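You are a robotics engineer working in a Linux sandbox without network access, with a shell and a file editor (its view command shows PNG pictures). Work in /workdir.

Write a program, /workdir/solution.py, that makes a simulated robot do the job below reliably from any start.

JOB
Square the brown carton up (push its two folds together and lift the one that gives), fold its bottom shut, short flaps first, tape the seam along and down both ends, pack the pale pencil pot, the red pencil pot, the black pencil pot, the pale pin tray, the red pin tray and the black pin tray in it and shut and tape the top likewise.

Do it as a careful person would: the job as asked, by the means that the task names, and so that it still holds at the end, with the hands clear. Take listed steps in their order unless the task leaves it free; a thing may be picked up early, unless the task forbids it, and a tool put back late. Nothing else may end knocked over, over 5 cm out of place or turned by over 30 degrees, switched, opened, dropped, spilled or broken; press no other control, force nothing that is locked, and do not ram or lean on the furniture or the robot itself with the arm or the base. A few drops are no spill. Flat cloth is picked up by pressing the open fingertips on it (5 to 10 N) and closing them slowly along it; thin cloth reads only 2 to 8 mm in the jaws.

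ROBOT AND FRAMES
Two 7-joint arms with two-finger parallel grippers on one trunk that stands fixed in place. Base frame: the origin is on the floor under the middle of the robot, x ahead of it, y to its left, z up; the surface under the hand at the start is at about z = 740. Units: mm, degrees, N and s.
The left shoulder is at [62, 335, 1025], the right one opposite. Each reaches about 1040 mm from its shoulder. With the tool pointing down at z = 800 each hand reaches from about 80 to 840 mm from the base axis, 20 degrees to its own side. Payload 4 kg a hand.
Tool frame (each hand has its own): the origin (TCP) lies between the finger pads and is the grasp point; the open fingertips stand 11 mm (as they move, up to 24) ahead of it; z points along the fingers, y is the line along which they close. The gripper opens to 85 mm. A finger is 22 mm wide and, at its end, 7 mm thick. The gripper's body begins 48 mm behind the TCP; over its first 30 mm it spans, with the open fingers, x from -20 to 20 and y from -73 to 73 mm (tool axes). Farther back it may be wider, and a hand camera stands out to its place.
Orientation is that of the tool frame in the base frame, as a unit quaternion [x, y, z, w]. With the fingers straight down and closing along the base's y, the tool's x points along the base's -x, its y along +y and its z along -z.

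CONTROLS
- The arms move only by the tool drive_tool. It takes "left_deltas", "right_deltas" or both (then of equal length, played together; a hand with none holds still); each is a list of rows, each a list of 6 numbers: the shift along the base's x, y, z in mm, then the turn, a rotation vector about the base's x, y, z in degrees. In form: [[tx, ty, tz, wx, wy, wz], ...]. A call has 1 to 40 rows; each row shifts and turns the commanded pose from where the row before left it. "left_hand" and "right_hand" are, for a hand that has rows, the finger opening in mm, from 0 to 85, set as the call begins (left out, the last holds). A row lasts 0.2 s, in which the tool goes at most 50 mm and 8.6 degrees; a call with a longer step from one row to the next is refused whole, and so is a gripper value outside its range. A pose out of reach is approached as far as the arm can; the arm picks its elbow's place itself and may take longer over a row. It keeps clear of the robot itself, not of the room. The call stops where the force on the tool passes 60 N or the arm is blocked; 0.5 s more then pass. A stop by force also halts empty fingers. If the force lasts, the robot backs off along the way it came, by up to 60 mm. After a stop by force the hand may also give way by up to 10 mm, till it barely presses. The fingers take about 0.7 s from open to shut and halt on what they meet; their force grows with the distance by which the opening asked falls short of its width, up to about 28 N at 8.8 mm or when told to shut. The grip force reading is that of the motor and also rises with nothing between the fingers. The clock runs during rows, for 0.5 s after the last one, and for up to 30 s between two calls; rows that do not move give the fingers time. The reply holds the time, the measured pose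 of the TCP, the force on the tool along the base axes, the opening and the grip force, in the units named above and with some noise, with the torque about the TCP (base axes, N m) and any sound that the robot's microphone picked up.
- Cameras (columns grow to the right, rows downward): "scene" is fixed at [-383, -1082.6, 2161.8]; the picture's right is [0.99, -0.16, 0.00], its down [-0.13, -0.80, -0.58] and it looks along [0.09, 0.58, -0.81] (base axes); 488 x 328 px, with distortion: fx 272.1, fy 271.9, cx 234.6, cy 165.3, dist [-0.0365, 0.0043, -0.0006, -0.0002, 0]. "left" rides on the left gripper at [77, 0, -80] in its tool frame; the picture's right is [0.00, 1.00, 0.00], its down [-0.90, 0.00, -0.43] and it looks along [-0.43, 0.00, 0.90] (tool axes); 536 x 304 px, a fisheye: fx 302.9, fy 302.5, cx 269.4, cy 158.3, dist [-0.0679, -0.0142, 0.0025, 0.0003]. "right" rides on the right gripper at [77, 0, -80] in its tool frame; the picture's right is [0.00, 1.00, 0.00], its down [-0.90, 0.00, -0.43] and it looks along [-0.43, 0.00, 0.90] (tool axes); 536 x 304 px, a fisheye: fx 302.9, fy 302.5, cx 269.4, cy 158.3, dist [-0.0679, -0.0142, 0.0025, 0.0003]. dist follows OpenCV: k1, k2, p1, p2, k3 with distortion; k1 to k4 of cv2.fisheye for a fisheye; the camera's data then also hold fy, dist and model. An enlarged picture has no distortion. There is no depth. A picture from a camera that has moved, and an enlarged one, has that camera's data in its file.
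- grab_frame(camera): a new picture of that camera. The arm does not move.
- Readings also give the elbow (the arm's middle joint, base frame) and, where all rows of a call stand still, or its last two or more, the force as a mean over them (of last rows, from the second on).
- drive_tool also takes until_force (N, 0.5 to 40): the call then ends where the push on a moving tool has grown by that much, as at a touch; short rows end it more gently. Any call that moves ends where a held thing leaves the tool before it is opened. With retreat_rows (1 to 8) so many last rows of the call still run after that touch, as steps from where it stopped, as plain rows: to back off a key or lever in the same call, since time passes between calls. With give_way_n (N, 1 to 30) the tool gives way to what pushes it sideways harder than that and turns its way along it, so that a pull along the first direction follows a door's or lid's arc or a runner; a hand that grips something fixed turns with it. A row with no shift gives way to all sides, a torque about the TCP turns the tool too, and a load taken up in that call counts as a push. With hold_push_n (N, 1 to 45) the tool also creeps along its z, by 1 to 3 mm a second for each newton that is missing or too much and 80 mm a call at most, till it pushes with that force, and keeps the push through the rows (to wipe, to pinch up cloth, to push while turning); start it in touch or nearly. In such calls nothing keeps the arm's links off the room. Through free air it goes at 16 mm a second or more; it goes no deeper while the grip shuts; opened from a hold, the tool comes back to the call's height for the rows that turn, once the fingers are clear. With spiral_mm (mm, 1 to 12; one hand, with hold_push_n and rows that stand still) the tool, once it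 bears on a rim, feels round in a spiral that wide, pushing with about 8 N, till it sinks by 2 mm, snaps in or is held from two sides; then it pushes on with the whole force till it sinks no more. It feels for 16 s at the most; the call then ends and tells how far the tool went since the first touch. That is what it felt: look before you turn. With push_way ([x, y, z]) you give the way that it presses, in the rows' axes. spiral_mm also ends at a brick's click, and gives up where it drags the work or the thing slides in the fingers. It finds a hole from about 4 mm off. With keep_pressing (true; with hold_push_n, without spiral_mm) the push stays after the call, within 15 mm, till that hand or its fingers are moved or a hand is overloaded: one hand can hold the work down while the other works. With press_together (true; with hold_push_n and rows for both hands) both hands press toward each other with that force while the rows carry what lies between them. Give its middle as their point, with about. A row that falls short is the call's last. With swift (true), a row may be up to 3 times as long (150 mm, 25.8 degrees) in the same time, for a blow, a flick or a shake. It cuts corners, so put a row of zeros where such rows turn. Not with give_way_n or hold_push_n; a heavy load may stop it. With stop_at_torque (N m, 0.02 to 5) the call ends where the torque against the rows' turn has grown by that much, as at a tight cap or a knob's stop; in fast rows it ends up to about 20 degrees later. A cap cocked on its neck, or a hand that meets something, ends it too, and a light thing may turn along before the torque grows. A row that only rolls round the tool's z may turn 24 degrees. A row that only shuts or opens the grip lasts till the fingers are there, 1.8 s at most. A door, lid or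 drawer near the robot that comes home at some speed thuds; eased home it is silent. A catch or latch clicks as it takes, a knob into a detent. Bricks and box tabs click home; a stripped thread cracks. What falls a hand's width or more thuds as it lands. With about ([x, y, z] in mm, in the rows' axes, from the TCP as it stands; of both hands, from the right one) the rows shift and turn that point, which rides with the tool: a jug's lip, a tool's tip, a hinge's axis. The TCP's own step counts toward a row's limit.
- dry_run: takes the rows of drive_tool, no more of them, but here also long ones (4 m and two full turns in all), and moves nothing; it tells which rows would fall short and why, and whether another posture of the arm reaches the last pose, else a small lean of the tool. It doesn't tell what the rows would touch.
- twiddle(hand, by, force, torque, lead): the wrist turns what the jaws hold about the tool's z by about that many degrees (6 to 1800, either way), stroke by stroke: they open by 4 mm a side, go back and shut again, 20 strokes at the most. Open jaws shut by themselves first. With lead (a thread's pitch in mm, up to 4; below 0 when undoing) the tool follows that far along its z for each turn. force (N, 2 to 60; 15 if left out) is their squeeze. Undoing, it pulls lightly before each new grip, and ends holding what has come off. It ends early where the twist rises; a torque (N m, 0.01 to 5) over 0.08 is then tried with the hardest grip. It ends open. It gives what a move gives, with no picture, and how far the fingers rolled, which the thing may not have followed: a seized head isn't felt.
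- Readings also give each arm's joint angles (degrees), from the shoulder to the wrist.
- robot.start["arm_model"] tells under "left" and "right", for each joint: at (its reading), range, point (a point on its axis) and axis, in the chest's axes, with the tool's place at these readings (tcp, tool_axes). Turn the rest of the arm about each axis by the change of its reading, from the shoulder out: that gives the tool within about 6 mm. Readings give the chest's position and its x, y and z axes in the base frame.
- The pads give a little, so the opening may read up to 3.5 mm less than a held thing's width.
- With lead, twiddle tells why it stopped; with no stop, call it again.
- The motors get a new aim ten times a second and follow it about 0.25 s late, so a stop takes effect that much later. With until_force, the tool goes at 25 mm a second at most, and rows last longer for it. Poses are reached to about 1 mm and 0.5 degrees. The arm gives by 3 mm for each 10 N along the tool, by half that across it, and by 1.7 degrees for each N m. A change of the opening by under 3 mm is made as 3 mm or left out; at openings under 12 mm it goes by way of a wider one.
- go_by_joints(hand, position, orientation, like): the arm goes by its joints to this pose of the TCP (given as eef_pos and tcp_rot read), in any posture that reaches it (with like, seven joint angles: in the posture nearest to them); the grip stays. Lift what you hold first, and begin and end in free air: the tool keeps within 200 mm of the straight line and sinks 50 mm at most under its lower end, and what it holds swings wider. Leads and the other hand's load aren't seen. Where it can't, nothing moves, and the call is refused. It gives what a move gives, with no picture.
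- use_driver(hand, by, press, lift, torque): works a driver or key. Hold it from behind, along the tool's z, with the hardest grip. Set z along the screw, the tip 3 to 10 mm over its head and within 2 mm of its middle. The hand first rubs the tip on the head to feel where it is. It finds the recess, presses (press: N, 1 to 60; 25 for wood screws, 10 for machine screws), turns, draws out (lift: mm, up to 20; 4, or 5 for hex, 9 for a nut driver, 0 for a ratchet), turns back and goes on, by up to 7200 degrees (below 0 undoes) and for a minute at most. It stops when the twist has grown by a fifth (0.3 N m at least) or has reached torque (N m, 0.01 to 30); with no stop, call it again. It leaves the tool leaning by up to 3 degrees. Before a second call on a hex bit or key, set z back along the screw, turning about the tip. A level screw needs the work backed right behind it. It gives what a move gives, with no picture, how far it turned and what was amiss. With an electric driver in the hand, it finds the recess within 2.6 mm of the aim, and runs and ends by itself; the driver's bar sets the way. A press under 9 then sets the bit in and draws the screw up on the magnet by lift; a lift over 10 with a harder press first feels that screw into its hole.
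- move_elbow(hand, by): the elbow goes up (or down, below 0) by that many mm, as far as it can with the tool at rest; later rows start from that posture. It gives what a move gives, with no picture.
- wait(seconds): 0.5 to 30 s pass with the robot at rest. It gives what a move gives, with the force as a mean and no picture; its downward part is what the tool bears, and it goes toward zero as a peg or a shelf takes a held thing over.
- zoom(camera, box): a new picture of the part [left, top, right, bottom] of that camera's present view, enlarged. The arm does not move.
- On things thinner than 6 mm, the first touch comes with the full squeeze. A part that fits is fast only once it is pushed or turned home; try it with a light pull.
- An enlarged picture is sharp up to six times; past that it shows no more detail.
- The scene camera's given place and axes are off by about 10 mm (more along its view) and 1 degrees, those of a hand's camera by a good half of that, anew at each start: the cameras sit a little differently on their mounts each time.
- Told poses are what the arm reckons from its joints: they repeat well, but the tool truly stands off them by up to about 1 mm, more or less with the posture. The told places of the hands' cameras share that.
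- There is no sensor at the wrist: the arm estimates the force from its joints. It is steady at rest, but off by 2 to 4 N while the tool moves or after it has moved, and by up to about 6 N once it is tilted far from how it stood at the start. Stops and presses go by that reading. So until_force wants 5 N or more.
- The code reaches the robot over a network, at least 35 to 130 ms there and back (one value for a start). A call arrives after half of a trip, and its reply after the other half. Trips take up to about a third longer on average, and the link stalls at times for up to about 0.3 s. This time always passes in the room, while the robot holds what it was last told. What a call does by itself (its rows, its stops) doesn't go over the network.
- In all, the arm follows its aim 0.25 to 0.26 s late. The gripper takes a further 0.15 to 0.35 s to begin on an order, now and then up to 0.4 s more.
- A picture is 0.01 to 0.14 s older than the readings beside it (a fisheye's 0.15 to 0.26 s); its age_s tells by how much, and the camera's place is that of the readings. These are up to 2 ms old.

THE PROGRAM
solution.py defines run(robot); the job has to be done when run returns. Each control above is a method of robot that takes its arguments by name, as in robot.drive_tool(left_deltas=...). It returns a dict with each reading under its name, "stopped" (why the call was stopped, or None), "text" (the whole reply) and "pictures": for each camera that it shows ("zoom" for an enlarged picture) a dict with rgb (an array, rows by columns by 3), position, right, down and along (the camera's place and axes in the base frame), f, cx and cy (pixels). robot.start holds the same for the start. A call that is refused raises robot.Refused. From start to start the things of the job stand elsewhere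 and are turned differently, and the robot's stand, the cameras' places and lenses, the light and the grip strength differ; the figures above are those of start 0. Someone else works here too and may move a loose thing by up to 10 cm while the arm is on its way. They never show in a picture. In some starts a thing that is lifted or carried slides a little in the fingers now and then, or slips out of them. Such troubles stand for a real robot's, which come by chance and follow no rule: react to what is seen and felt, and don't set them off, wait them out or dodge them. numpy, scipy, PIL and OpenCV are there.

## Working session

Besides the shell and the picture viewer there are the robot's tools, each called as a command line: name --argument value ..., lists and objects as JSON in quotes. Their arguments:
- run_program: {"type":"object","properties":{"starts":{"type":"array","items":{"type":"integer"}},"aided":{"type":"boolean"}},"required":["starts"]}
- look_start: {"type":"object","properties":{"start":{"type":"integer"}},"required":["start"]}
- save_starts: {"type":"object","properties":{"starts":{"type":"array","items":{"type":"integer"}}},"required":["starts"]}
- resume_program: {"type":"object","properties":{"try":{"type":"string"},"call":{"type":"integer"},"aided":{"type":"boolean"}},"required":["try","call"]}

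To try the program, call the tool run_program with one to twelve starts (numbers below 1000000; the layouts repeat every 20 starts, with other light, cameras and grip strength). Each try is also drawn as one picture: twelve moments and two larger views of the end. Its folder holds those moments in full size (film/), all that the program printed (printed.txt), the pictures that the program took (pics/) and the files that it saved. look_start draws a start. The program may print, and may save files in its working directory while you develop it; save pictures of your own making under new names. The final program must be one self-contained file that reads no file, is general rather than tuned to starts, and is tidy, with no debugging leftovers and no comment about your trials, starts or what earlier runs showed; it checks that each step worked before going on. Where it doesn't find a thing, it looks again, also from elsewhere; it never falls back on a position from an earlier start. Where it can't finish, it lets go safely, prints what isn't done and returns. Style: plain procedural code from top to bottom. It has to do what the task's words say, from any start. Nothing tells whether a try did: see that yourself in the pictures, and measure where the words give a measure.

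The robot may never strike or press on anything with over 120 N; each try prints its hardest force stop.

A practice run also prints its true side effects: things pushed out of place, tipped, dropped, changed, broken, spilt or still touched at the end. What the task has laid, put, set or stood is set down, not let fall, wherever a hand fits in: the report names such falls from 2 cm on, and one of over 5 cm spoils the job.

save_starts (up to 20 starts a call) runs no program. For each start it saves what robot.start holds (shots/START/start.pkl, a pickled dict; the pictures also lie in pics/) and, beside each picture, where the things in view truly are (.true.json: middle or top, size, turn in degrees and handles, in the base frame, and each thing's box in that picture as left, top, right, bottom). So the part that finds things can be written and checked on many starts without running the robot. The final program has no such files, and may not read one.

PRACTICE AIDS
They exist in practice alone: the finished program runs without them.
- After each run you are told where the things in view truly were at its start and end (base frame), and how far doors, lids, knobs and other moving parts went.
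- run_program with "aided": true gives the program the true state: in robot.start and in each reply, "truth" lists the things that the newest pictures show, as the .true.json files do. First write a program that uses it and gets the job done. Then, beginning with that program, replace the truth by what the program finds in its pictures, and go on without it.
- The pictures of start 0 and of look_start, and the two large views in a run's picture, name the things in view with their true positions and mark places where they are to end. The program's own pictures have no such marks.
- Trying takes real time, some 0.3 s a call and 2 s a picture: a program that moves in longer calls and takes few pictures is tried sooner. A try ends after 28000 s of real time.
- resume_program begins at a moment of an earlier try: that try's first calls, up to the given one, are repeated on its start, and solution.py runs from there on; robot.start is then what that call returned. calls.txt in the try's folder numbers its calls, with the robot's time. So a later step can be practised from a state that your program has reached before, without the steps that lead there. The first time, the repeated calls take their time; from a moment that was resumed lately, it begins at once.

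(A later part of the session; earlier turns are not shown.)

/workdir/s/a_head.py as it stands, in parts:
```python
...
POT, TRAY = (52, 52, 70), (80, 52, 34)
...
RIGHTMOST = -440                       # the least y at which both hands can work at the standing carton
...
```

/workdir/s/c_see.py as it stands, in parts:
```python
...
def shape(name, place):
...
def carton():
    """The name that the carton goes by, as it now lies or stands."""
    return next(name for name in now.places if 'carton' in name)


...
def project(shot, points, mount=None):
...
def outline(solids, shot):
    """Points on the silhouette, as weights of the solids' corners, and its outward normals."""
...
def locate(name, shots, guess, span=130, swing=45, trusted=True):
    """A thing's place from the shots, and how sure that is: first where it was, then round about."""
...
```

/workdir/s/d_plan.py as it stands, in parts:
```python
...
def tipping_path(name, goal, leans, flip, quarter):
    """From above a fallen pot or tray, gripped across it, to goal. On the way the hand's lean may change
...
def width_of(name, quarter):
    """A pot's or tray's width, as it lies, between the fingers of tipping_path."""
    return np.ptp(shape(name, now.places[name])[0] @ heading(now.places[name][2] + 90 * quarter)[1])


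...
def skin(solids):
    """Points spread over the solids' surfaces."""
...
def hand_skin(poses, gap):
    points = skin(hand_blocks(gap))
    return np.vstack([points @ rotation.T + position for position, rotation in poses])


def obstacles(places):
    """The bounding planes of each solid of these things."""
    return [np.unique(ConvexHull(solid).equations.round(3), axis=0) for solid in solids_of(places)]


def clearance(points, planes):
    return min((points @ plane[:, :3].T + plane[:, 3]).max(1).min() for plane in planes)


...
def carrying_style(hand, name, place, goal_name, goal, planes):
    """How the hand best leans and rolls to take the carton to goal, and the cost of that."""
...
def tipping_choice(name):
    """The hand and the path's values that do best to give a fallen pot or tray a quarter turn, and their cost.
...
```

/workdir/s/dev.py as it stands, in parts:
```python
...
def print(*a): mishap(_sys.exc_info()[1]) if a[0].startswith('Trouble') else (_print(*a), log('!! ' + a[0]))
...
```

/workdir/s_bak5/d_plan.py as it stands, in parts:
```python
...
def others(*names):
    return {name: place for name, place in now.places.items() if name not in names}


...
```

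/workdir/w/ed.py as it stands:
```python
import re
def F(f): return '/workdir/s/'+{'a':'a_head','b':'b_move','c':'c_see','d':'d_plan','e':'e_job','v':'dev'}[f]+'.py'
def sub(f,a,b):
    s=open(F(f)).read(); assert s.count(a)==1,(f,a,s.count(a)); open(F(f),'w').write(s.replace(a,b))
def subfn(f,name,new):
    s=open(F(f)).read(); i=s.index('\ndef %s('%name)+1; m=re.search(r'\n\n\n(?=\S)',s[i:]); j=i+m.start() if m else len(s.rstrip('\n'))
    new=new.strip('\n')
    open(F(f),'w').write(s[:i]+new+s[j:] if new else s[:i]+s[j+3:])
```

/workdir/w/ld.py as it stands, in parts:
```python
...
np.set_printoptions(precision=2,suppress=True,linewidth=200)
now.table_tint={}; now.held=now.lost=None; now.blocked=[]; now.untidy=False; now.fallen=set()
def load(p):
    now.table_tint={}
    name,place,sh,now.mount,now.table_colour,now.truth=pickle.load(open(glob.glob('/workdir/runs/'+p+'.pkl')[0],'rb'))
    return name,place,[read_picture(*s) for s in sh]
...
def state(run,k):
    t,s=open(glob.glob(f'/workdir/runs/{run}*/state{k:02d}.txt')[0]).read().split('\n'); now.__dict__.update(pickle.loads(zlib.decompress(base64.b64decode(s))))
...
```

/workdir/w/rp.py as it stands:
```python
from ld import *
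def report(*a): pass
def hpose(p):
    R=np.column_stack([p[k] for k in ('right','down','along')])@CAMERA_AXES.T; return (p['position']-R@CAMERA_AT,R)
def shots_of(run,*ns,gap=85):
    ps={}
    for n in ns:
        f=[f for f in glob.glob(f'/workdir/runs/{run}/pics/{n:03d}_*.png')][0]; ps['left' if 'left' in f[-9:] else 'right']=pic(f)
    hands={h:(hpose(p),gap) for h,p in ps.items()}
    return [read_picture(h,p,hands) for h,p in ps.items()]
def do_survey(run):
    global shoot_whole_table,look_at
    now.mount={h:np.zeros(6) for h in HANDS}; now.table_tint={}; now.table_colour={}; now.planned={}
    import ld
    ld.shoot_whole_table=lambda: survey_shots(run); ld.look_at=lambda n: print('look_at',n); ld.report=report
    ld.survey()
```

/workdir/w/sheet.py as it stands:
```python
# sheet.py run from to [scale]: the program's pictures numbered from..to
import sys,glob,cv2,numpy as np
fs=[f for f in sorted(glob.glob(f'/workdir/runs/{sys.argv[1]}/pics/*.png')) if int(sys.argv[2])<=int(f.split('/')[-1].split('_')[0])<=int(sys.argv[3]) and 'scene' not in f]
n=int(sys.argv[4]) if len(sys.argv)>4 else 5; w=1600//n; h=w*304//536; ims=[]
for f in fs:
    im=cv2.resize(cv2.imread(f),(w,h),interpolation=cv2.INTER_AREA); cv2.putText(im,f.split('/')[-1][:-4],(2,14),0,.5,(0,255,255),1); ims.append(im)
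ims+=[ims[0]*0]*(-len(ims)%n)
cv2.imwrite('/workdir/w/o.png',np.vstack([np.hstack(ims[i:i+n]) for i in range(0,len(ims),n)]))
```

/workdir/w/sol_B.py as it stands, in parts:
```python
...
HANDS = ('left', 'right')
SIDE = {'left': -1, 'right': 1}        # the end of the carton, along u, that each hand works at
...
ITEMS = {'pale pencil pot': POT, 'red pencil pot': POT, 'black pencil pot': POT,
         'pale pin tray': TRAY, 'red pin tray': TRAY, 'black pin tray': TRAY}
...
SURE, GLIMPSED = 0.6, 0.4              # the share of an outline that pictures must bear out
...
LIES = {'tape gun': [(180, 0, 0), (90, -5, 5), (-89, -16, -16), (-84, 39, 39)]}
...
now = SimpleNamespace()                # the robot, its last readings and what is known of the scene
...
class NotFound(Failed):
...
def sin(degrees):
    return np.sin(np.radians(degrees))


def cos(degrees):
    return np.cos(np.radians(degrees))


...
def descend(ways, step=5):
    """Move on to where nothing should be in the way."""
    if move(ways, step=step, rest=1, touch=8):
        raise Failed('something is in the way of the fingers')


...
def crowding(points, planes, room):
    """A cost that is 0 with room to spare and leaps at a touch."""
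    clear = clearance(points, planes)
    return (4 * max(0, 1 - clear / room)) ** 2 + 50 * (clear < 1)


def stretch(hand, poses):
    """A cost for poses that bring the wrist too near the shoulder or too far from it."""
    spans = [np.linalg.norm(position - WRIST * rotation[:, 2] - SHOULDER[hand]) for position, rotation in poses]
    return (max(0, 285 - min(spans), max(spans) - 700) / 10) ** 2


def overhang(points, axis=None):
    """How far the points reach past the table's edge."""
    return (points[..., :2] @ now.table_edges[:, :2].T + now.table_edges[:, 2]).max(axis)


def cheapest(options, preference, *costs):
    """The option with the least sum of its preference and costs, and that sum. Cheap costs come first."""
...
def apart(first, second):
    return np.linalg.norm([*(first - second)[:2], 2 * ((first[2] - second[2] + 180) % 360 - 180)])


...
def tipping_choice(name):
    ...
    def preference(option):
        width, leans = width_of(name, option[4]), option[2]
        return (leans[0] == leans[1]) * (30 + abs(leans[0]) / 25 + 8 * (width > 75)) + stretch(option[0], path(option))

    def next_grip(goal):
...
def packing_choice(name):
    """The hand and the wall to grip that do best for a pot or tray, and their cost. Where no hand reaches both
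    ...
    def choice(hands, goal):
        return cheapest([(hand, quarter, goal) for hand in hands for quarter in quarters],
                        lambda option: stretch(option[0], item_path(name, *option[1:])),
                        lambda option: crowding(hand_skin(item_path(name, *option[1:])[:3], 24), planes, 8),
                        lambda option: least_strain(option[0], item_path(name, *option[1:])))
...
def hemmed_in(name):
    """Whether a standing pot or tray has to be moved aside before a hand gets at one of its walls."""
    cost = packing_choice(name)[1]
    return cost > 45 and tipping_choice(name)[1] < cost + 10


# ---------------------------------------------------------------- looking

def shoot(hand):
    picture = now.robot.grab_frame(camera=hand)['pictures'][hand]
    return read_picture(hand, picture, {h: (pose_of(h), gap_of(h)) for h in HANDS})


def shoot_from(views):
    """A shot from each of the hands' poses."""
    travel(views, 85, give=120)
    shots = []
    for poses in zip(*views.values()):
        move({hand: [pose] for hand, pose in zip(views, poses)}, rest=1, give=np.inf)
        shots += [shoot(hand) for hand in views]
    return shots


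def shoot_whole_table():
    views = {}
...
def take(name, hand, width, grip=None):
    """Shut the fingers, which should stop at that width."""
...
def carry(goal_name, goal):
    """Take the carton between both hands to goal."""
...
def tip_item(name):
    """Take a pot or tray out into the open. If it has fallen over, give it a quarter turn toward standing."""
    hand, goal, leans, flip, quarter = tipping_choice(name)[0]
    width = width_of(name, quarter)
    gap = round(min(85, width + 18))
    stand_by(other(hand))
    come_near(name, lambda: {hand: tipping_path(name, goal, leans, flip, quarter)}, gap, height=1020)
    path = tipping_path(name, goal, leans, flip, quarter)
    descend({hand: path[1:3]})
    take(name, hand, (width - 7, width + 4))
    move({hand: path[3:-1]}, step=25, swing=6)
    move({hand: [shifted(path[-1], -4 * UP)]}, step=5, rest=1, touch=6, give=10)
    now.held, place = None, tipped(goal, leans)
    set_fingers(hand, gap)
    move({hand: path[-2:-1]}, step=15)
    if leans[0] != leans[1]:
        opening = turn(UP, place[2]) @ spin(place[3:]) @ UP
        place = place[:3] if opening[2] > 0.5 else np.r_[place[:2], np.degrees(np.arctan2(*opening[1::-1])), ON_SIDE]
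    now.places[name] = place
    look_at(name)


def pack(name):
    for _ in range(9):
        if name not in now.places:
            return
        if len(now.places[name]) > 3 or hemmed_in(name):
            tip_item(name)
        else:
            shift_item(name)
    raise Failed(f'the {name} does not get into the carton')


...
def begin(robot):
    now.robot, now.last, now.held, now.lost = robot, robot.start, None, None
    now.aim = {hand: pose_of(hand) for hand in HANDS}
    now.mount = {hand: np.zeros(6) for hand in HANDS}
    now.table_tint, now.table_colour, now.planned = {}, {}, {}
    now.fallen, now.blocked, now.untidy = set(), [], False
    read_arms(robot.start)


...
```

```bash
cd /workdir/w && cat > t140b.py <<'E'
from rp import *
now.__dict__.update(pickle.load(open('st140.pkl','rb')))
n='black pencil pot'
now.places[n]=np.array([613,-238,112.5,0,90,0])
now.aim={h:(np.array([400,300*SIDE[h],1100.]),np.eye(3)) for h in HANDS}
t=time.time(); o,c=tipping_choice(n); print(o,c,time.time()-t)
path=tipping_path(n,*o[1:]); print(path[0],path[1][0],path[2][0])
gap=min(85,width_of(n,o[4])+18)
for k in others(n):
    print(k,[round(clearance(hand_skin([p],gap),obstacles({k:now.places[k]})),1) for p in path])
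# with the carton moved
base=now.places['upright carton'].copy()
for d in [(-40,0),(-60,0),(-80,0),(0,-60),(0,-80),(-60,-40),(-60,-60),(-40,-80),(-80,-80)]:
    now.places['upright carton']=base+np.r_[d,np.zeros(10)]
    t=time.time(); o,c=tipping_choice(n); 
    now.places['upright carton']=base
    pl=obstacles(others('upright carton'))
    goal=base+np.r_[d,np.zeros(10)]
    print(d,o[0],o[2:],round(c,1),round(time.time()-t,1),'body',round(clearance(skin(shape('upright carton',goal)),pl)),'carry',[round(carrying_style(h,'upright carton',base,'upright carton',goal,pl)[1],1) for h in HANDS])
E
OMP_NUM_THREADS=1 python3 t140b.py; sed -n 43,79p ../s/d_plan.py; sed -n 380,392p ../s/e_job.py; sed -n 431,503p ../s/e_job.py
```

```text
('right', array([340., 120., 120.,   0.,  90.,   0.]), (-20, 70), 1, 0) 95.1275979622156 4.529070138931274
(array([ 605.15, -219.04,  890.1 ]), array([[-0.36,  0.92,  0.13],
       [ 0.87,  0.38, -0.32],
       [-0.34, -0.  , -0.94]])) [ 605.15 -219.04  822.38] [ 611.04 -233.26  780.1 ]
leaflet [np.float64(77.6), np.float64(45.1), np.float64(19.2), np.float64(45.1), np.float64(77.6), np.float64(211.5), np.float64(158.7)]
pale pin tray [np.float64(172.4), np.float64(151.2), np.float64(154.8), np.float64(151.2), np.float64(172.4), np.float64(92.9), np.float64(14.7)]
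red pin tray [np.float64(116.6), np.float64(92.6), np.float64(53.0), np.float64(92.6), np.float64(116.6), np.float64(92.9), np.float64(22.8)]
black pin tray [np.float64(145.9), np.float64(95.3), np.float64(95.0), np.float64(95.3), np.float64(145.9), np.float64(92.9), np.float64(21.6)]
tape gun [np.float64(373.3), np.float64(373.3), np.float64(359.0), np.float64(373.3), np.float64(373.3), np.float64(434.5), np.float64(434.5)]
upright carton [np.float64(-1.3), np.float64(-1.3), np.float64(-9.9), np.float64(-1.3), np.float64(-1.3), np.float64(45.5), np.float64(31.6)]
(-40, 0) left ((-45, 45), -1, 0) 9.0 3.8 body 66 carry [np.float64(1.6), np.float64(0.5)]
(-60, 0) left ((-45, 45), -1, 0) 0.9 2.1 body 85 carry [np.float64(1.6), np.float64(0.5)]
(-80, 0) left ((-45, 45), -1, 0) 0.9 2.0 body 96 carry [np.float64(1.7), np.float64(0.5)]
(0, -60) left ((-45, 45), -1, 0) 0.9 1.5 body 57 carry [np.float64(0.7), np.float64(2.2)]
(0, -80) left ((-45, 45), -1, 0) 0.9 1.9 body 65 carry [np.float64(0.8), np.float64(2.2)]
(-60, -40) left ((-45, 45), -1, 0) 0.9 2.0 body 94 carry [np.float64(0.8), np.float64(0.5)]
(-60, -60) left ((-45, 45), -1, 0) 0.9 2.0 body 102 carry [np.float64(0.8), np.float64(0.5)]
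(-40, -80) left ((-45, 45), -1, 0) 0.9 2.2 body 91 carry [np.float64(0.8), np.float64(1.4)]
(-80, -80) left ((-45, 45), -1, 0) 0.9 2.1 body 110 carry [np.float64(1.0), np.float64(0.5)]


def carrying_height(name, place, goal_name, goal):
    """How high the carton's middle has to go for it to roll, and to pass over what is in its way."""
    corners = np.vstack(solids_of(others(carton(), 'leaflet')))
    in_the_way = any((np.abs((corners - [x, y, 0]) @ turn(UP, yaw))[:, :2] < [135, 175]).all(1).any()
                     for x, y, yaw in between(place[:3], goal[:3]))
    return TABLE + (180 if goal_name != 'upright carton' else 125 if goal_name != name else 70) + 55 * in_the_way


def carrying_path(hand, name, place, goal_name, goal, style):
    """A hand's path as it presses on an end wall and lifts the carton to goal. To give it a new attitude,
    it rolls it a quarter turn away from the robot."""
    lean, roll = style
    start, end = carton_frame(name, place)[0], carton_frame(goal_name, np.r_[goal[:3], 0])[0]
    u, v = heading(place[2])
    out, back = SIDE[hand] * u, UP * cos(roll) - v * sin(roll)
    rotation = tool_axes(-out * sin(lean) - back * cos(lean), back)
    spot = 110 * out + (25 * UP if name == 'lying carton' else 2 * UP - 25 * v)

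    def pose(share, height, stand_off):
        rolled = turn(UP, share * (goal[2] - place[2])) @ turn(u, -90 * share * (goal_name != name))
        middle = np.r_[(start + share * (end - start))[:2], height]
        return holding_at(middle + rolled @ (spot + out * stand_off), rolled @ rotation, (11, 0, tip_reach(SPREAD)))
    top = carrying_height(name, place, goal_name, goal)
    return ([pose(0, start[2], 28), pose(0, start[2], -4)] + [pose(share, top, -4) for share in np.linspace(0, 1, 7)]
            + [pose(1, end[2] + 15, -4), pose(1, end[2], -4), pose(1, end[2], 28)])


def pushing_path(name, place):
    """The right hand's path as two fingertips on its right end push the standing carton 80 mm along itself."""
    middle, axes = carton_frame(name, place)
    u = axes[:, 0]
    pose = touching(middle + HALF_LENGTH * u + 10 * UP, u, turn(u, 20) @ tool_axes(-UP * cos(12) - u * sin(12), u), 85)
    return [shifted(pose, off * u + rise * UP) for off, rise in ((35, 130), (25, 0), (-80, 0), (-50, 0), (-40, 130))]


def stand_bottom_up():
    now.planned['inverted carton'] = work_place(carton(), 'inverted carton')
    carry('inverted carton', now.planned['inverted carton'])


def stand_upright():
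    if carton() == 'lying carton' and now.places[carton()][4] > 45:
        stand_bottom_up()
    if carton() == 'inverted carton':
        now.planned['upright carton'] = work_place(carton(), 'upright carton')
        carry('lying carton', resting_place(now.planned['upright carton']))
    carry('upright carton', now.planned['upright carton'])

def fold_flaps(name):
    """Fold the short flaps in and hold them, then fold the long flaps over them."""
    bring_back(name)
    left, right, near, far = look_at_flaps(name)
    top, u, v = top_of(name)

    def leaning(angle, camera_side):
        return tool_axes(-UP * cos(angle) + u * sin(angle), camera_side)

    def short(hand, angle, stand_off=0, lean=-22):
        point, normal = flap_face(top + 26 * v, SIDE[hand] * u, True, angle,
                                  np.interp(angle, [55, 90], [64, 42 if hand == 'left' else 66]))
        point = point + normal * (1.5 + stand_off)
        if hand == 'left':
            return touching(point, normal, leaning(35, -u))
        return touching(point, normal, leaning(lean, v), 85, 1)

    def long(hand, angle, press=0):
        """A push on its face would shove the light carton along, so a long flap is taken down by its edge."""
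        out = SIDE[hand] * v
        point, _ = flap_face(top + (-68 if hand == 'left' else 45) * u, out, False, angle,
                             FLAP - np.interp(angle, [10, 35, 70], [7, 2.5, 0]))
        point = point + (1.5 * abs(sin(angle)) - press) * UP + np.interp(angle, [0, 60, 90], [2, 3, 18]) * out
        return touching(point, UP, leaning(35, v)) if hand == 'left' else touching(point, UP, leaning(0, v), 85)

    def fold_long(hand, start):
        over = shifted(long(hand, start), 28 * UP)
        move({hand: [raised(hand, now.aim[hand], over[0][2]), over]}, step=25)
        move({hand: [long(hand, start)]}, step=5, give=12)
        stopped = move({hand: [long(hand, angle) for angle in np.linspace(start, 90, 18)] + [long(hand, 90, 8)]},
                       step=8, rest=3, give=15, touch=35)
        report('fold', None, 0, [])
        if not stopped and force_on(hand)[2] < 3 or pose_of(hand)[0][2] > long(hand, 90)[0][2] + 6:
            raise Failed('a long flap has not come down')
    begin = min(left, right, 0)
    travel({hand: [shifted(short(hand, begin, 22), 70 * UP), short(hand, 95, lean=0), long(hand, 0), long(hand, 90)]
            for hand in HANDS}, 85)
    top, u, v = check_still(name, HANDS)
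    set_fingers('left', 0)
    now.outcomes = [(name, with_flaps(name, *angles)) for angles in ((48, 48, near, far), (88, 88, 50, 50))]
    if max(near, far) < 30:
        descend({hand: [short(hand, begin, 22)] for hand in HANDS})
        move({hand: [short(hand, angle) for angle in np.linspace(begin - 5, 95, 16)] + [short(hand, 95, lean=0)]
              for hand in HANDS}, step=8, swing=4, give=12)
    fold_long('left', near)
    fold_long('right', far)
    move({hand: [shifted(now.aim[hand], 90 * UP)] for hand in HANDS}, step=12)
    if look_at_flaps(name, 88, 88, 50, 50).min() < 25:
        raise Failed('the flaps have sprung open')
    now.places[name][4:6] = 88


def spread_long_flaps():
    """Bend both long flaps outward, so that a hand gets down between them."""
    name = 'upright carton'
    if now.places[name][0] < 345 or now.places[name][1] < RIGHTMOST:
        bring_back(name)
    top, u, v = top_of(name)

    def inside(hand, angle):
        point, normal = flap_face(top, SIDE[hand] * v, False, angle, 66)
        return touching(point - 1.5 * normal, -normal, tool_axes(-UP * cos(30) - SIDE[hand] * u * sin(30), -v))
    travel({hand: [shifted(inside(hand, 22), 70 * UP), inside(hand, -42)] for hand in HANDS}, 0)
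    top, u, v = check_still(name, HANDS)
    move({hand: [inside(hand, 22)] for hand in HANDS}, step=15)
    move({hand: [inside(hand, angle) for angle in np.linspace(15, -42, 12)] for hand in HANDS}, step=8, rest=2, give=12)
    move({hand: [inside(hand, -25), inside(hand, 0), shifted(inside(hand, 0), 60 * UP)] for hand in HANDS}, step=12)
    if look_at_flaps(name, 0, 0, -16, -16)[2:].max() > -5:
        raise Failed('a long flap has not stayed out')


# ---------------------------------------------------------------- taping
```

```bash
cd /workdir/w && grep -n "RIGHTMOST" ../s/a_head.py && cat > e1.py <<'E'
from ed import *
sub('d','''        return (leans[0] == leans[1]) * (30 + abs(leans[0]) / 25 + 8 * (width > 75)) + stretch(option[0], path(option))
''','''        only_moved = (leans[0] == leans[1]) * (30 + abs(leans[0]) / 25 + 8 * (width > 75))
        return only_moved + stretch(option[0], path(option)) + 20 * now.failed_grips.count((option[0], *option[2:]))
''')
sub('d','''    return cost > 45 and tipping_choice(name)[1] < cost + 10
''','''    return cost > 45 and tipping_choice(name)[1] < cost + 10


def place_aside(name):
    """Where to carry the carton, if it keeps the hands from a pot or tray that is beside it; otherwise None."""
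    place, planes = now.places[carton()], obstacles(others(carton()))
    beside = obstacles({name: now.places[name]})
    choices = [packing_choice] * (len(now.places[name]) == 3) + [tipping_choice]
    if clearance(skin(shape(carton(), place)), beside) > 70 or any(choice(name)[1] < 60 for choice in choices):
        return None

    def footing(goal):
        body = skin(shape(carton(), goal))
        return crowding(body, planes, 40) + crowding(body, beside, 140) + max(0, overhang(body) + 20) ** 2

    def carrying(goal):
        return sum(carrying_style(hand, carton(), place, carton(), goal, planes)[1] for hand in HANDS) / 2
    goals = [np.r_[x, y, place[2:]] for x in range(380, 541, 20) for y in range(RIGHTMOST + 20, -179, 20)]
    goal = cheapest(goals, lambda goal: apart(goal, place) / 40, footing, carrying)[0]
    return goal if apart(goal, place) > 25 else None
''')
sub('e','''    descend({hand: path[1:3]})
    take(name, hand, (width - 7, width + 4))
''','''    now.failed_grips.append((hand, leans, flip, quarter))
    descend({hand: path[1:3]})
    take(name, hand, (width - 7, width + 4))
    now.failed_grips.clear()
''')
sub('e','''        if len(now.places[name]) > 3 or hemmed_in(name):
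''','''        aside = place_aside(name)
        if aside is not None:
            carry(carton(), aside)
        elif len(now.places[name]) > 3 or hemmed_in(name):
''')
sub('e','''    now.fallen, now.blocked, now.untidy = set(), [], False
''','''    now.fallen, now.blocked, now.failed_grips, now.untidy = set(), [], [], False
''')
E
python3 e1.py && sed -i 's/now.fallen=set()/now.fallen=set(); now.failed_grips=[]/' ld.py && cat > t140c.py <<'E'
from rp import *
now.__dict__.update(pickle.load(open('st140.pkl','rb')))
now.failed_grips=[]
n='black pencil pot'
now.places[n]=np.array([613,-238,112.5,0,90,0])
now.aim={h:(np.array([400,300*SIDE[h],1100.]),np.eye(3)) for h in HANDS}
t=time.time(); g=place_aside(n); print(g,time.time()-t)
now.places['upright carton']=g
print(tipping_choice(n), place_aside(n))
E
OMP_NUM_THREADS=1 python3 t140c.py; nproc; ls /workdir/runs/*/state08.txt | tail -30 | tr '\n' ' '
```

```text
36:RIGHTMOST = -440                       # the least y at which both hands can work at the standing carton
[ 380.   -380.    -81.12   -0.26    0.07    1.36  -12.24  -17.7    90.01   90.     89.99   90.  ] 8.518363237380981
(('left', array([ 340.,  120., -150.,    0.,   90.,    0.]), (-45, 45), -1, 0), np.float64(0.9240913382624537)) None
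2
/workdir/runs/081_start55/state08.txt /workdir/runs/081_start58/state08.txt /workdir/runs/081_start59/state08.txt /workdir/runs/083_start64/state08.txt /workdir/runs/083_start65/state08.txt /workdir/runs/083_start66/state08.txt /workdir/runs/083_start67/state08.txt /workdir/runs/083_start69/state08.txt /workdir/runs/083_start70/state08.txt /workdir/runs/083_start72/state08.txt /workdir/runs/083_start73/state08.txt /workdir/runs/083_start76/state08.txt /workdir/runs/083_start77/state08.txt /workdir/runs/083_start78/state08.txt /workdir/runs/086_start80/state08.txt /workdir/runs/086_start81/state08.txt /workdir/runs/086_start82/state08.txt /workdir/runs/086_start83/state08.txt /workdir/runs/086_start84/state08.txt /workdir/runs/086_start85/state08.txt /workdir/runs/086_start86/state08.txt /workdir/runs/086_start87/state08.txt /workdir/runs/086_start88/state08.txt /workdir/runs/086_start89/state08.txt /workdir/runs/086_start90/state08.txt /workdir/runs/086_start91/state08.txt /workdir/runs/091_start109/state08.txt /workdir/runs/091_start12/state08.txt /workdir/runs/091_start17/state08.txt /workdir/runs/091_start3/state08.txt 
```

```bash
cd /workdir && for r in 143 157 142; do ls runs/102_start$r/pics/*.png | sed 's/.*\///;s/.png//' | tr '\n' ' ' | cut -c500-1400; echo; done
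```

```text
61_left 277_right 279_right 283_right 291_right 296_right 298_right 302_right 310_right 315_right 321_left 327_right 342_left 343_right 348_right 356_left 363_right 377_left 378_right 384_right 386_right 390_right 399_right 402_right 404_right 408_right 416_right 419_right 422_right 426_right 434_right 437_right 439_right 443_right 452_right 457_left 458_right 461_left 462_right 477_left 478_right 482_right 484_right 490_right 493_left 509_right 528_right 532_right 539_left 540_right 543_right 545_right 551_right 

264_left 265_right 273_right 275_right 279_right 287_right 291_right 293_right 297_right 306_right 312_left 314_left 329_left 330_right 335_left 356_left 357_right 362_left 375_right 379_right 381_right 385_right 394_right 398_right 400_right 404_right 413_right 416_right 418_right 422_right 430_right 433_right 435_right 441_right 449_right 454_left 455_right 458_left 459_right 474_left 475_right 480_right 482_right 487_right 490_left 507_right 524_right 528_right 534_left 535_right 539_right 541_right 547_right 

75_right 285_left 286_right 292_right 294_right 299_right 307_right 311_right 314_right 318_right 326_right 330_right 332_right 336_right 356_left 357_right 363_right 365_right 369_right 378_right 381_right 383_right 387_right 395_right 401_left 403_left 417_right 419_right 424_right 432_right 436_left 437_right 440_left 441_right 457_left 458_right 462_right 464_right 469_right 473_left 490_right 509_right 513_right 519_left 520_right 525_right 527_right 533_right 
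```

```bash
cd /workdir/w && python3 - <<'E'
from ed import *
sub('d','for x in range(380, 541, 20) for y in range(RIGHTMOST + 20, -179, 20)]','for x in range(400, 541, 20) for y in range(RIGHTMOST + 20, -179, 20)]')
E
cat > t140d.py <<'E'
from rp import *
rng=np.random.default_rng(int(sys.argv[1]))
runs=sys.argv[2:]
t0=time.time()
for run in runs:
    state(run,8); now.failed_grips=[]
    now.aim={h:(np.array([400,300*SIDE[h],1100.]),np.eye(3)) for h in HANDS}
    base=dict(now.places); c=base['upright carton']; done=0
    while done<2 and time.time()-t0<150:
        now.places=dict(base)
        n=list(ITEMS)[rng.integers(6)]
        lie=([()]+LIES[n])[rng.integers(len(LIES[n])+1)]
        a=rng.uniform(-10,190); p=np.r_[c[:2]+rng.uniform(110,180)*np.array([cos(a),sin(a)]),rng.uniform(-180,180),lie]
        pts=skin(shape(n,p))
        if not 2<clearance(pts,obstacles(others(n))) or clearance(pts,obstacles({'upright carton':c}))>35: continue
        now.places[n]=p; done+=1
        g=place_aside(n)
        cost=lambda: [round(f(n)[1]) for f in [packing_choice]*(len(p)==3)+[tipping_choice]]
        s=f'{run} carton {c[:3].round()} {n} {p.round()} cost {cost()}'
        if g is not None:
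            pl=obstacles(others('upright carton'))
            s+=f' aside {g[:2]} carry {[round(carrying_style(h,"upright carton",c,"upright carton",g,pl)[1]) for h in HANDS]}'
            now.places['upright carton']=g; s+=f' after {cost()} next {round(packing_choice(list(ITEMS)[-1] if n!=list(ITEMS)[-1] else list(ITEMS)[0])[1])}'
        print(s,flush=True)
E
export OMP_NUM_THREADS=1; python3 t140d.py 1 086_start80 086_start81 086_start82 086_start83 086_start84 086_start85 > a1.txt 2>&1 & python3 t140d.py 2 086_start86 086_start87 086_start88 086_start89 086_start90 086_start91 > a2.txt 2>&1; wait; cat a1.txt a2.txt; cd ..; python3 w/sheet.py 102_start143 310 392 5; cp w/o.png w/c5.png; python3 w/sheet.py 102_start157 304 386 5; cp w/o.png w/c6.png
```

```text
086_start80 carton [ 489. -337.  -80.] red pin tray [ 343. -348. -138.] cost [78, 102] aside [ 520. -340.] carry [0, 1] after [10, 39] next 1
086_start80 carton [ 489. -337.  -80.] black pencil pot [ 346. -287.  -86.    0.   90.    0.] cost [38]
086_start81 carton [ 489. -338.  -79.] pale pencil pot [ 347. -269.  103.] cost [16, 37]
086_start81 carton [ 489. -338.  -79.] red pencil pot [ 326. -286.  -10.    0.   90.    0.] cost [102] aside [ 540. -380.] carry [2, 1] after [32] next 1
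086_start82 carton [ 402. -379.  -89.] pale pencil pot [ 529. -276. -104.    0.   90.    0.] cost [32]
086_start82 carton [ 402. -379.  -89.] pale pin tray [ 529. -399.  -28.    0.   90.    0.] cost [13]
086_start83 carton [ 450. -317.  -79.] pale pin tray [ 491. -151.   48.    0.   90.    0.] cost [6]
086_start83 carton [ 450. -317.  -79.] red pencil pot [ 301. -256.  -49.    0.   90.    0.] cost [37]
086_start84 carton [ 367. -361.  -90.] pale pencil pot [ 232. -266.   93.    0.   90.    0.] cost [38]
086_start84 carton [ 367. -361.  -90.] black pin tray [ 206. -383.  -50.] cost [223, 41]
086_start85 carton [ 439. -257.  -70.] pale pencil pot [443. -79. -77.] cost [65, 31]
086_start85 carton [ 439. -257.  -70.] red pencil pot [ 379. -102.   47.    0.   90.    0.] cost [47]
086_start86 carton [ 491. -274.  -69.] black pin tray [ 599. -147. -147.] cost [71, 100] aside [ 500. -340.] carry [1, 2] after [1, 34] next 0
086_start86 carton [ 491. -274.  -69.] red pencil pot [ 484. -102.   99.] cost [64, 32]
086_start87 carton [ 437. -300.  -70.] pale pin tray [ 382. -139.  -22.    0.   90.    0.] cost [34]
086_start87 carton [ 437. -300.  -70.] black pencil pot [ 372. -145.   -1.    0.   90.    0.] cost [43]
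086_start88 carton [ 467. -337.  -80.] black pin tray [ 604. -269. -139.] cost [71, 33]
086_start88 carton [ 467. -337.  -80.] red pin tray [ 428. -189.    2.   90.    0.    0.] cost [106] aside [ 460. -420.] carry [82, 2] after [4] next 5
086_start89 carton [ 427. -244.  -69.] pale pin tray [ 556. -153.   20.   90.    0.    0.] cost [10]
086_start89 carton [ 427. -244.  -69.] red pencil pot [ 564. -245.  -48.] cost [70, 100] aside [ 440. -340.] carry [3, 8] after [70, 32] next 0
086_start90 carton [ 448. -297.  -69.] red pin tray [ 546. -179.  -77.    0.   90.    0.] cost [98] aside [ 400. -360.] carry [2, 1] after [3] next 1
086_start90 carton [ 448. -297.  -69.] pale pencil pot [ 352. -152.  132.] cost [12, 32]
086_start91 carton [ 441. -319.  -79.] black pin tray [ 557. -218.  -41.] cost [73, 108] aside [ 400. -400.] carry [1, 3] after [1, 31] next 2
086_start91 carton [ 441. -319.  -79.] pale pin tray [ 295. -238.   17.    0.   90.    0.] cost [37]
```

View /workdir/w/c5.png

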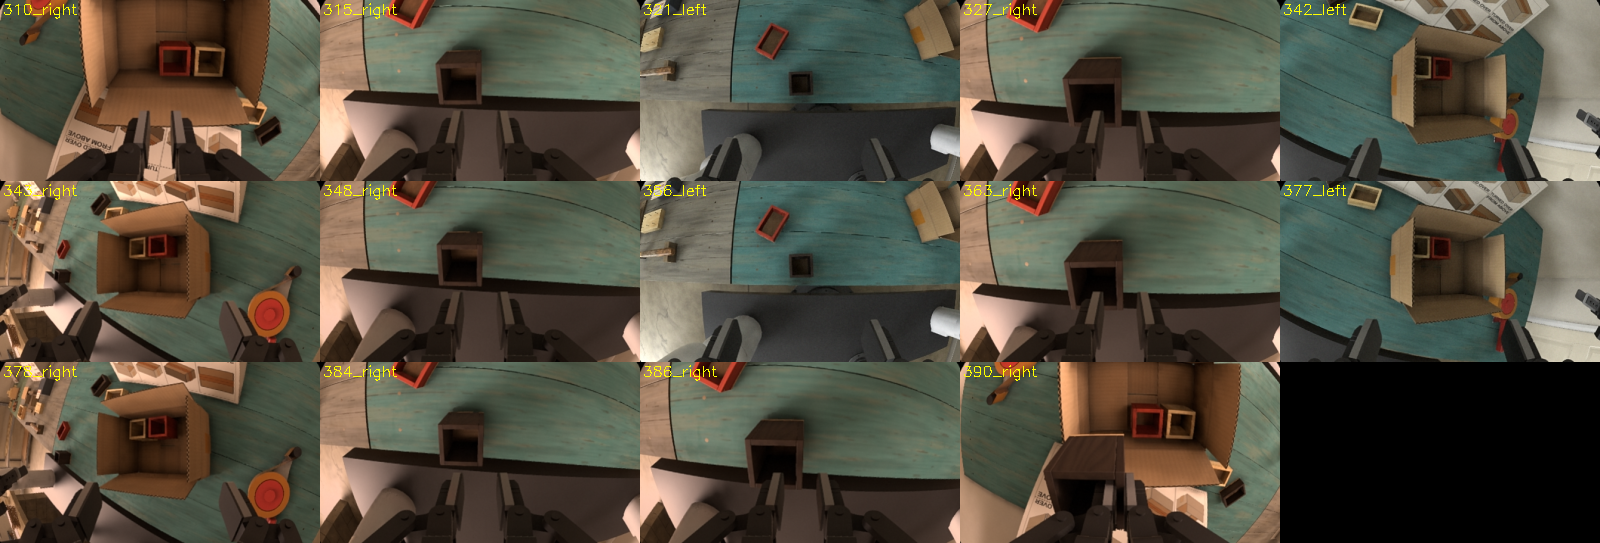

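View /workdir/w/c6.png

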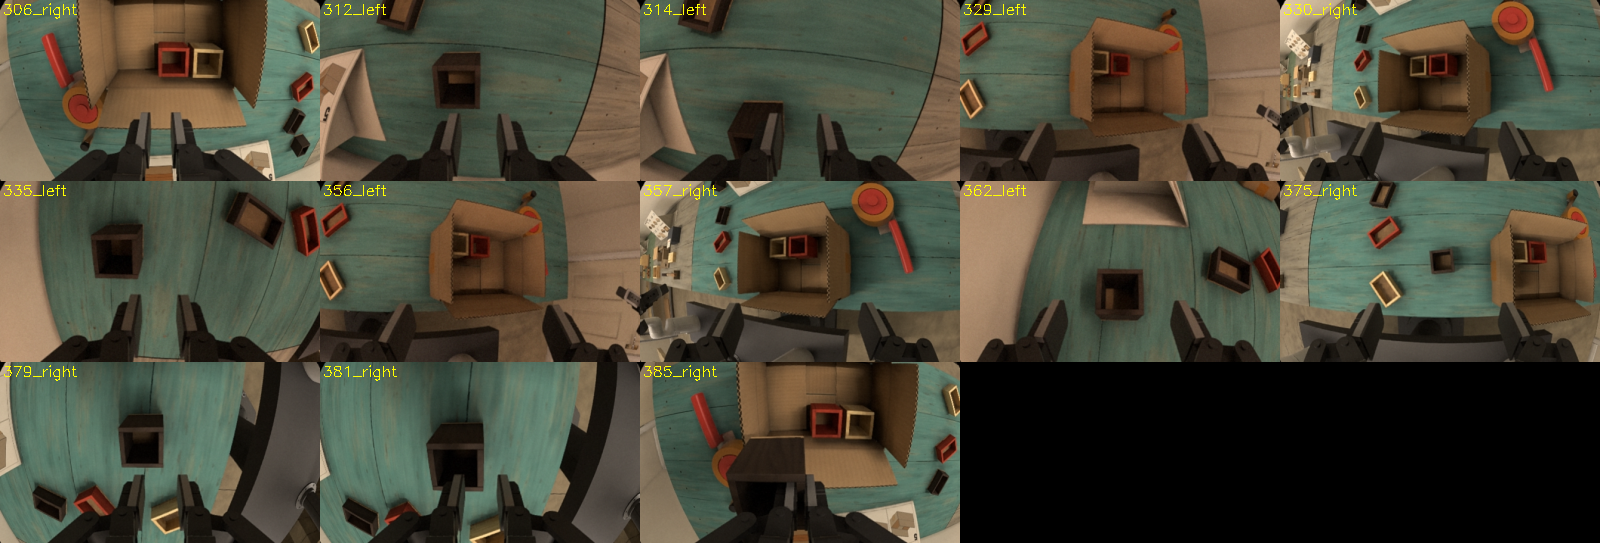

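```bash
cd /workdir/w && python3 - <<'E'
from ed import *
sub('d','    return goal if apart(goal, place) > 25 else None','    return goal if apart(goal, place) > 25 and carrying(goal) < 25 else None')
E
cat > t143.py <<'E'
from rp import *
run='102_start143'
do_survey(run); n='black pencil pot'; p=now.places[n]; print(p, SURE, GLIMPSED)
now.places=others('flat carton','pale pencil pot','red pencil pot')
ims=[]
for k in (315,327,348,363,384,386):
    sh=shots_of(run,k,gap=24); q,s=locate(n,sh,p,130,90); print(k,q,round(s,2),apart(q,p).round(1))
    im=np.ascontiguousarray(sh[0].picture['rgb'][:,:,::-1])
    for pl,col in ((p,(0,255,0)),(q,(0,255,255))):
        so=shape(n,pl); w,_=outline(so,sh[0])
        for x in project(sh[0],w@np.vstack(so)): cv2.circle(im,tuple(x.round().astype(int).tolist()),0,col,-1)
    ims.append(im)
cv2.imwrite('c7.png',np.vstack([np.hstack(ims[:3]),np.hstack(ims[3:])]))
E
OMP_NUM_THREADS=1 python3 t143.py; grep -n "^def locate" -B0 -A48 ../s/c_see.py; grep -n "^def read_picture" -A40 ../s/c_see.py
```

```text
[234.23 184.03   2.85] 0.6 0.4
315 [234.22 184.64 -85.74] 0.59 177.2
327 [234.38 184.59 -85.41] 0.68 176.5
348 [234.24 184.91 -86.04] 0.56 177.8
363 [234.48 184.55  94.5 ] 0.72 183.3
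384 [234.18 184.27 -86.  ] 0.57 177.7
386 [234.66 184.69 -85.49] 0.68 176.7
261:def locate(name, shots, guess, span=130, swing=45, trusted=True):
262-    """A thing's place from the shots, and how sure that is: first where it was, then round about."""
263-    def refine(place):
264-        place, sure = fit(lambda p: shape(name, p), place, spread_of(name, place), shots, (12, 8, 4, 3))
265-        place[2] = (place[2] + 180) % 360 - 180
266-        if name in ITEMS:
267-            sure -= off_colour(name, place, shots)
268-        if name in ITEMS and name == now.lost:
269-            sure *= clearance(shape(name, place)[0].mean(0)[None], obstacles(others(name))) > 8
270-        return place, sure * (overhang(place) < -5)
271-    results = [refine(guess)] if trusted else []
272-    if not results or results[0][1] < 0.75:
273-        results += [refine(place) for place in search(name, shots, np.array(guess, float), span, swing)]
274-    best, sure = max(results, key=lambda result: result[1])
275-    if name == 'tape gun' and len(guess) > 3 and 0.3 < sure < 0.72:     # on its edge, the search mistakes its two ends
276-        results += [refine(np.r_[best[:2] + length * heading(best[2])[0][:2], best[2] + half_turn, best[3:]])
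277-                    for length in (-40, 0, 40) for half_turn in (0, 180)]
278-    if name == 'upright carton' and guess[6:8].max() < 30 and 0.3 < sure < 0.9:     # a shift may pass for leaning flaps
279-        results += [refine(np.r_[best[:2] + length * heading(best[2])[1][:2], best[2], guess[3:]])
280-                    for length in (-40, -20, 20, 40)]
281-    return max(results, key=lambda result: result[1])
282-
283-
284-def off_colour(name, place, shots):
285-    """How ill a pot's or tray's colour fits its outline: it goes on beyond it where nothing else stands, or another
286-    colour runs along it. The latter is no fault in a thing that has fallen, which may show its bare bottom."""
287-    solids, beyond, along = shape(name, place), [], dict.fromkeys(('pale', 'red', 'black'), 0)
288-    for shot in shots:
289-        weights, normals = outline(solids, shot)
290-        pixels, free = project(shot, weights @ np.vstack(solids))[None], shot.clear.copy()
291-        for solid in solids_of(others(name)):
292-            cv2.fillConvexPoly(free, cv2.convexHull(project(shot, solid).astype(np.int32)), 0)
293-        beyond += list(sample(colour_of(name, shot) * free, pixels + 4 * normals)[0])
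294-        for colour in along:
295-            along[colour] += sample(colour_of(colour, shot) * shot.clear, pixels - 2 * normals).sum()
296-    return 2 * np.mean(beyond) + (name not in now.fallen and along[name.split()[0]] < 0.6 * max(along.values()))
297-
298-
299-def in_room_of(thing, name, place):
300-    """The place, shifted and turned so that its shape takes up the same room as the thing."""
301-    def middle(name, place):
302-        corners = np.vstack(shape(name, np.r_[0, 0, 0, place[3:]]))
303-        return turn(UP, thing[1][2]) @ (corners.min(0) + corners.max(0)) / 2
304-    return np.r_[thing[1][:2] + (middle(*thing) - middle(name, place))[:2], thing[1][2], place[3:]]
305-
306-
307-def flap_angles(name, shots):
308-    """The upper flaps' angles: those at which their free edges stand out best. Edges in line with the hinge
309-    count for less, and a short flap that does not stand out is taken to be folded in."""
70:def read_picture(hand, picture, hands):
71-    """A picture with its colours taken relative to the table's, and the hands masked out.
72-    The table is the greenest large thing in each camera's first picture."""
73-    rgb = picture['rgb'].astype(np.float32) + 2
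74-    red, green, blue = rgb.transpose(2, 0, 1)
75-    tint = now.table_tint.setdefault(hand, np.percentile((green / red)[green > 40], 95))
76-    table = (green > 0.85 * tint * red) & (green > 40)
77-    if table.mean() > 0.1 or hand not in now.table_colour:
78-        now.table_colour[hand] = np.median(rgb[table], axis=0)
79-    rgb /= now.table_colour[hand]
80-    red, green, blue = cv2.GaussianBlur(rgb, (0, 0), 0.6).transpose(2, 0, 1)
81-    shot = SimpleNamespace(hand=hand, hands=hands, picture=picture, rgb=rgb, warm=np.log(2 * red / (green + blue)),
82-                           yellow=np.log(green / blue), light=np.log((red + green + blue) / 3), solids=None)
83-    hidden = np.zeros(rgb.shape[:2], np.uint8)
84-    eye, axes = camera(shot)
85-    for name, ((position, rotation), gap) in hands.items():
86-        for solid in hand_blocks(gap) + (now.load if now.held and name == now.holder else []):
87-            corners = solid @ rotation.T + position
88-            ahead = (corners - eye) @ axes[:, 2] > 15
89-            if ahead.sum() >= 4:
90-                cv2.fillConvexPoly(hidden, cv2.convexHull(project(shot, corners[ahead]).astype(np.int32)), 1)
91-    shot.clear = 1 - cv2.dilate(hidden, np.ones((15, 15))).astype(np.float32)
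92-    return shot
93-
94-
95-def camera(shot, mount=None):
96-    """The camera's place and axes, put right by the error of its mount."""
97-    mount = now.mount[shot.hand] if mount is None else mount
98-    axes = np.column_stack([shot.picture[k] for k in ('right', 'down', 'along')])
99-    return shot.picture['position'] + axes @ mount[:3], axes @ spin(mount[3:])
100-
101-
102-def project(shot, points, mount=None):
103-    eye, axes = camera(shot, mount)
104-    lens, local = shot.picture, (points - eye) @ axes
105-    radius = np.hypot(local[..., 0], local[..., 1]) + 1e-9
106-    angle = np.minimum(np.arctan2(radius, local[..., 2]), 1.4)
107-    bent = angle * np.polyval([*lens['dist'][::-1], 1], angle ** 2)
108-    return local[..., :2] * (bent / radius)[..., None] * [lens['f'], lens['fy']] + [lens['cx'], lens['cy']]
109-
110-
```

View /workdir/w/c7.png

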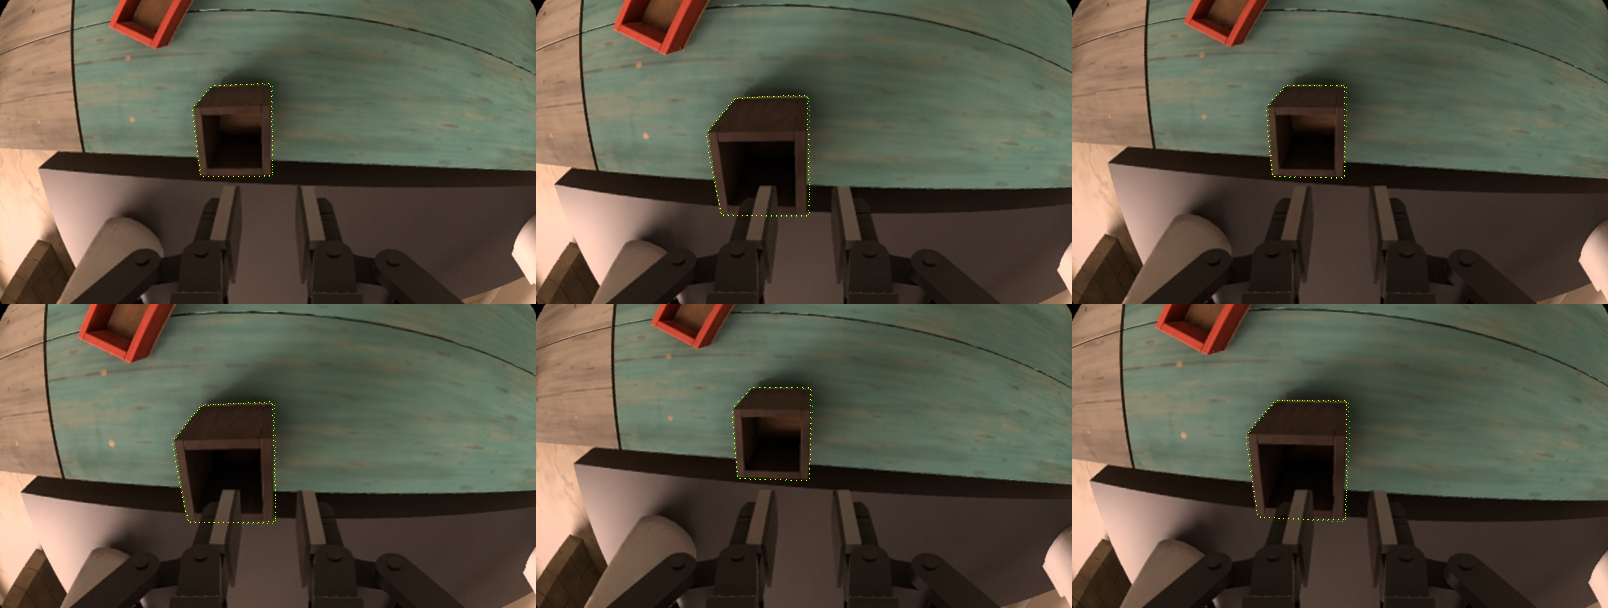

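```bash
cd /workdir/w && grep -n "^POT\|^TRAY\|POT, TRAY" ../s/a_head.py; python3 - <<'E'
from ed import *
sub('c','''        place[2] = (place[2] + 180) % 360 - 180
        if name in ITEMS:
''','''        if name in ITEMS and len(place) == 3:     # of the turns that look the same, take the nearest to the guess
            symmetry = 90 if ITEMS[name] is POT else 180
            place[2] -= symmetry * round((place[2] - guess[2]) / symmetry)
        place[2] = (place[2] + 180) % 360 - 180
        if name in ITEMS:
''')
E
OMP_NUM_THREADS=1 python3 t143.py; sed -n 30,50p ../s/e_job.py; sed -n 249,255p ../s/e_job.py; grep -n "gun_parking" ../s/[a-e]*.py; sed -n 329,347p ../s/d_plan.py
```

```text
27:POT, TRAY = (52, 52, 70), (80, 52, 34)
[234.23 184.03   2.85] 0.6 0.4
315 [234.22 184.64   4.26] 0.59 2.9
327 [234.38 184.59   4.59] 0.68 3.5
348 [234.24 184.91   3.96] 0.56 2.4
363 [234.48 184.55   4.5 ] 0.72 3.3
384 [234.18 184.27   4.  ] 0.57 2.3
386 [234.66 184.69   4.51] 0.68 3.4
def survey():
    """Find the table and all the things on it, and calibrate the cameras on them."""
    shots = shoot_whole_table()
    now.table_edges = table_edges(shots)
    regions = {'flat carton': ((470, -260, -90), 280, 45), 'tape gun': ((480, -550, 0), 280, 75),
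               'leaflet': ((740, -240, -90), 280, 36)}
    regions.update({name: ((480, 140, 0), 400, 45 if size is POT else 90) for name, size in ITEMS.items()})
    now.places, sure = {}, {}
    for name, (guess, span, swing) in regions.items():
        now.places[name] = search(name, shots, np.array(guess, float), span, swing)[0]
    calibrate(shots)
    now.places = {}
    for name, region in regions.items():
        now.places[name], sure[name] = locate(name, shots, *region, trusted=False)
    calibrate(shots)
    now.table_edges = table_edges(shots)
    for name in regions:
        if sure[name] < (0.4 if name == 'leaflet' else SURE):
            look_at(name)
    now.gun_home = now.gun_parking = now.places['tape gun']



def park_gun():
    now.gun_parking = parking_place()
    slide_gun(now.gun_parking)


../s/dev.py:45:KEEP = ('blocked', 'untidy', 'fallen', 'mount', 'table_colour', 'table_tint', 'places', 'table_edges', 'gun_home', 'gun_parking', 'held', 'holder', 'taken_at', 'grip', 'load', 'planned', 'packing_place', 'lie')
../s/e_job.py:49:    now.gun_home = now.gun_parking = now.places['tape gun']
../s/e_job.py:252:    now.gun_parking = parking_place()
../s/e_job.py:253:    slide_gun(now.gun_parking)
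../s/e_job.py:546:    if apart(now.places['tape gun'], now.gun_parking) > 30:
../s/e_job.py:584:    put_gun_down(now.gun_parking)
../s/e_job.py:593:    if apart(now.places['tape gun'], now.gun_parking) > 30:
../s/e_job.py:594:        bring_gun(now.gun_parking)
../s/e_job.py:741:            put_gun_down(now.gun_parking)
def parking_place():
    """A handy place for the gun that leaves room for the carton."""
    at_fold = hand_skin([squaring_pose('right', now.places['flat carton'], 2, 45)], 50)
    return handy_place(lambda place: (max(0, np.vstack(shape('tape gun', place))[:, 1].max() + 480) / 25) ** 2
                       + crowding(at_fold, obstacles({'tape gun': place}), 10))


def home_place():
    """Where the gun lay at first or, if the carton stands close to that, a little aside."""
    planes = obstacles(others('tape gun'))

    def footing(place):
        body = skin(shape('tape gun', place))
        return (crowding(np.vstack([body, hand_skin([on_lying_gun(place, gun_grip(0))], 45)]), planes, 18)
                + sliding('tape gun', place) / 4)
    options = [now.gun_home + length * heading(yaw)[0] for length in (0, 9, 18, 27) for yaw in range(0, 360, 30)]
    return cheapest(options, lambda place: apart(place, now.gun_home) / 9, footing)[0]
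```

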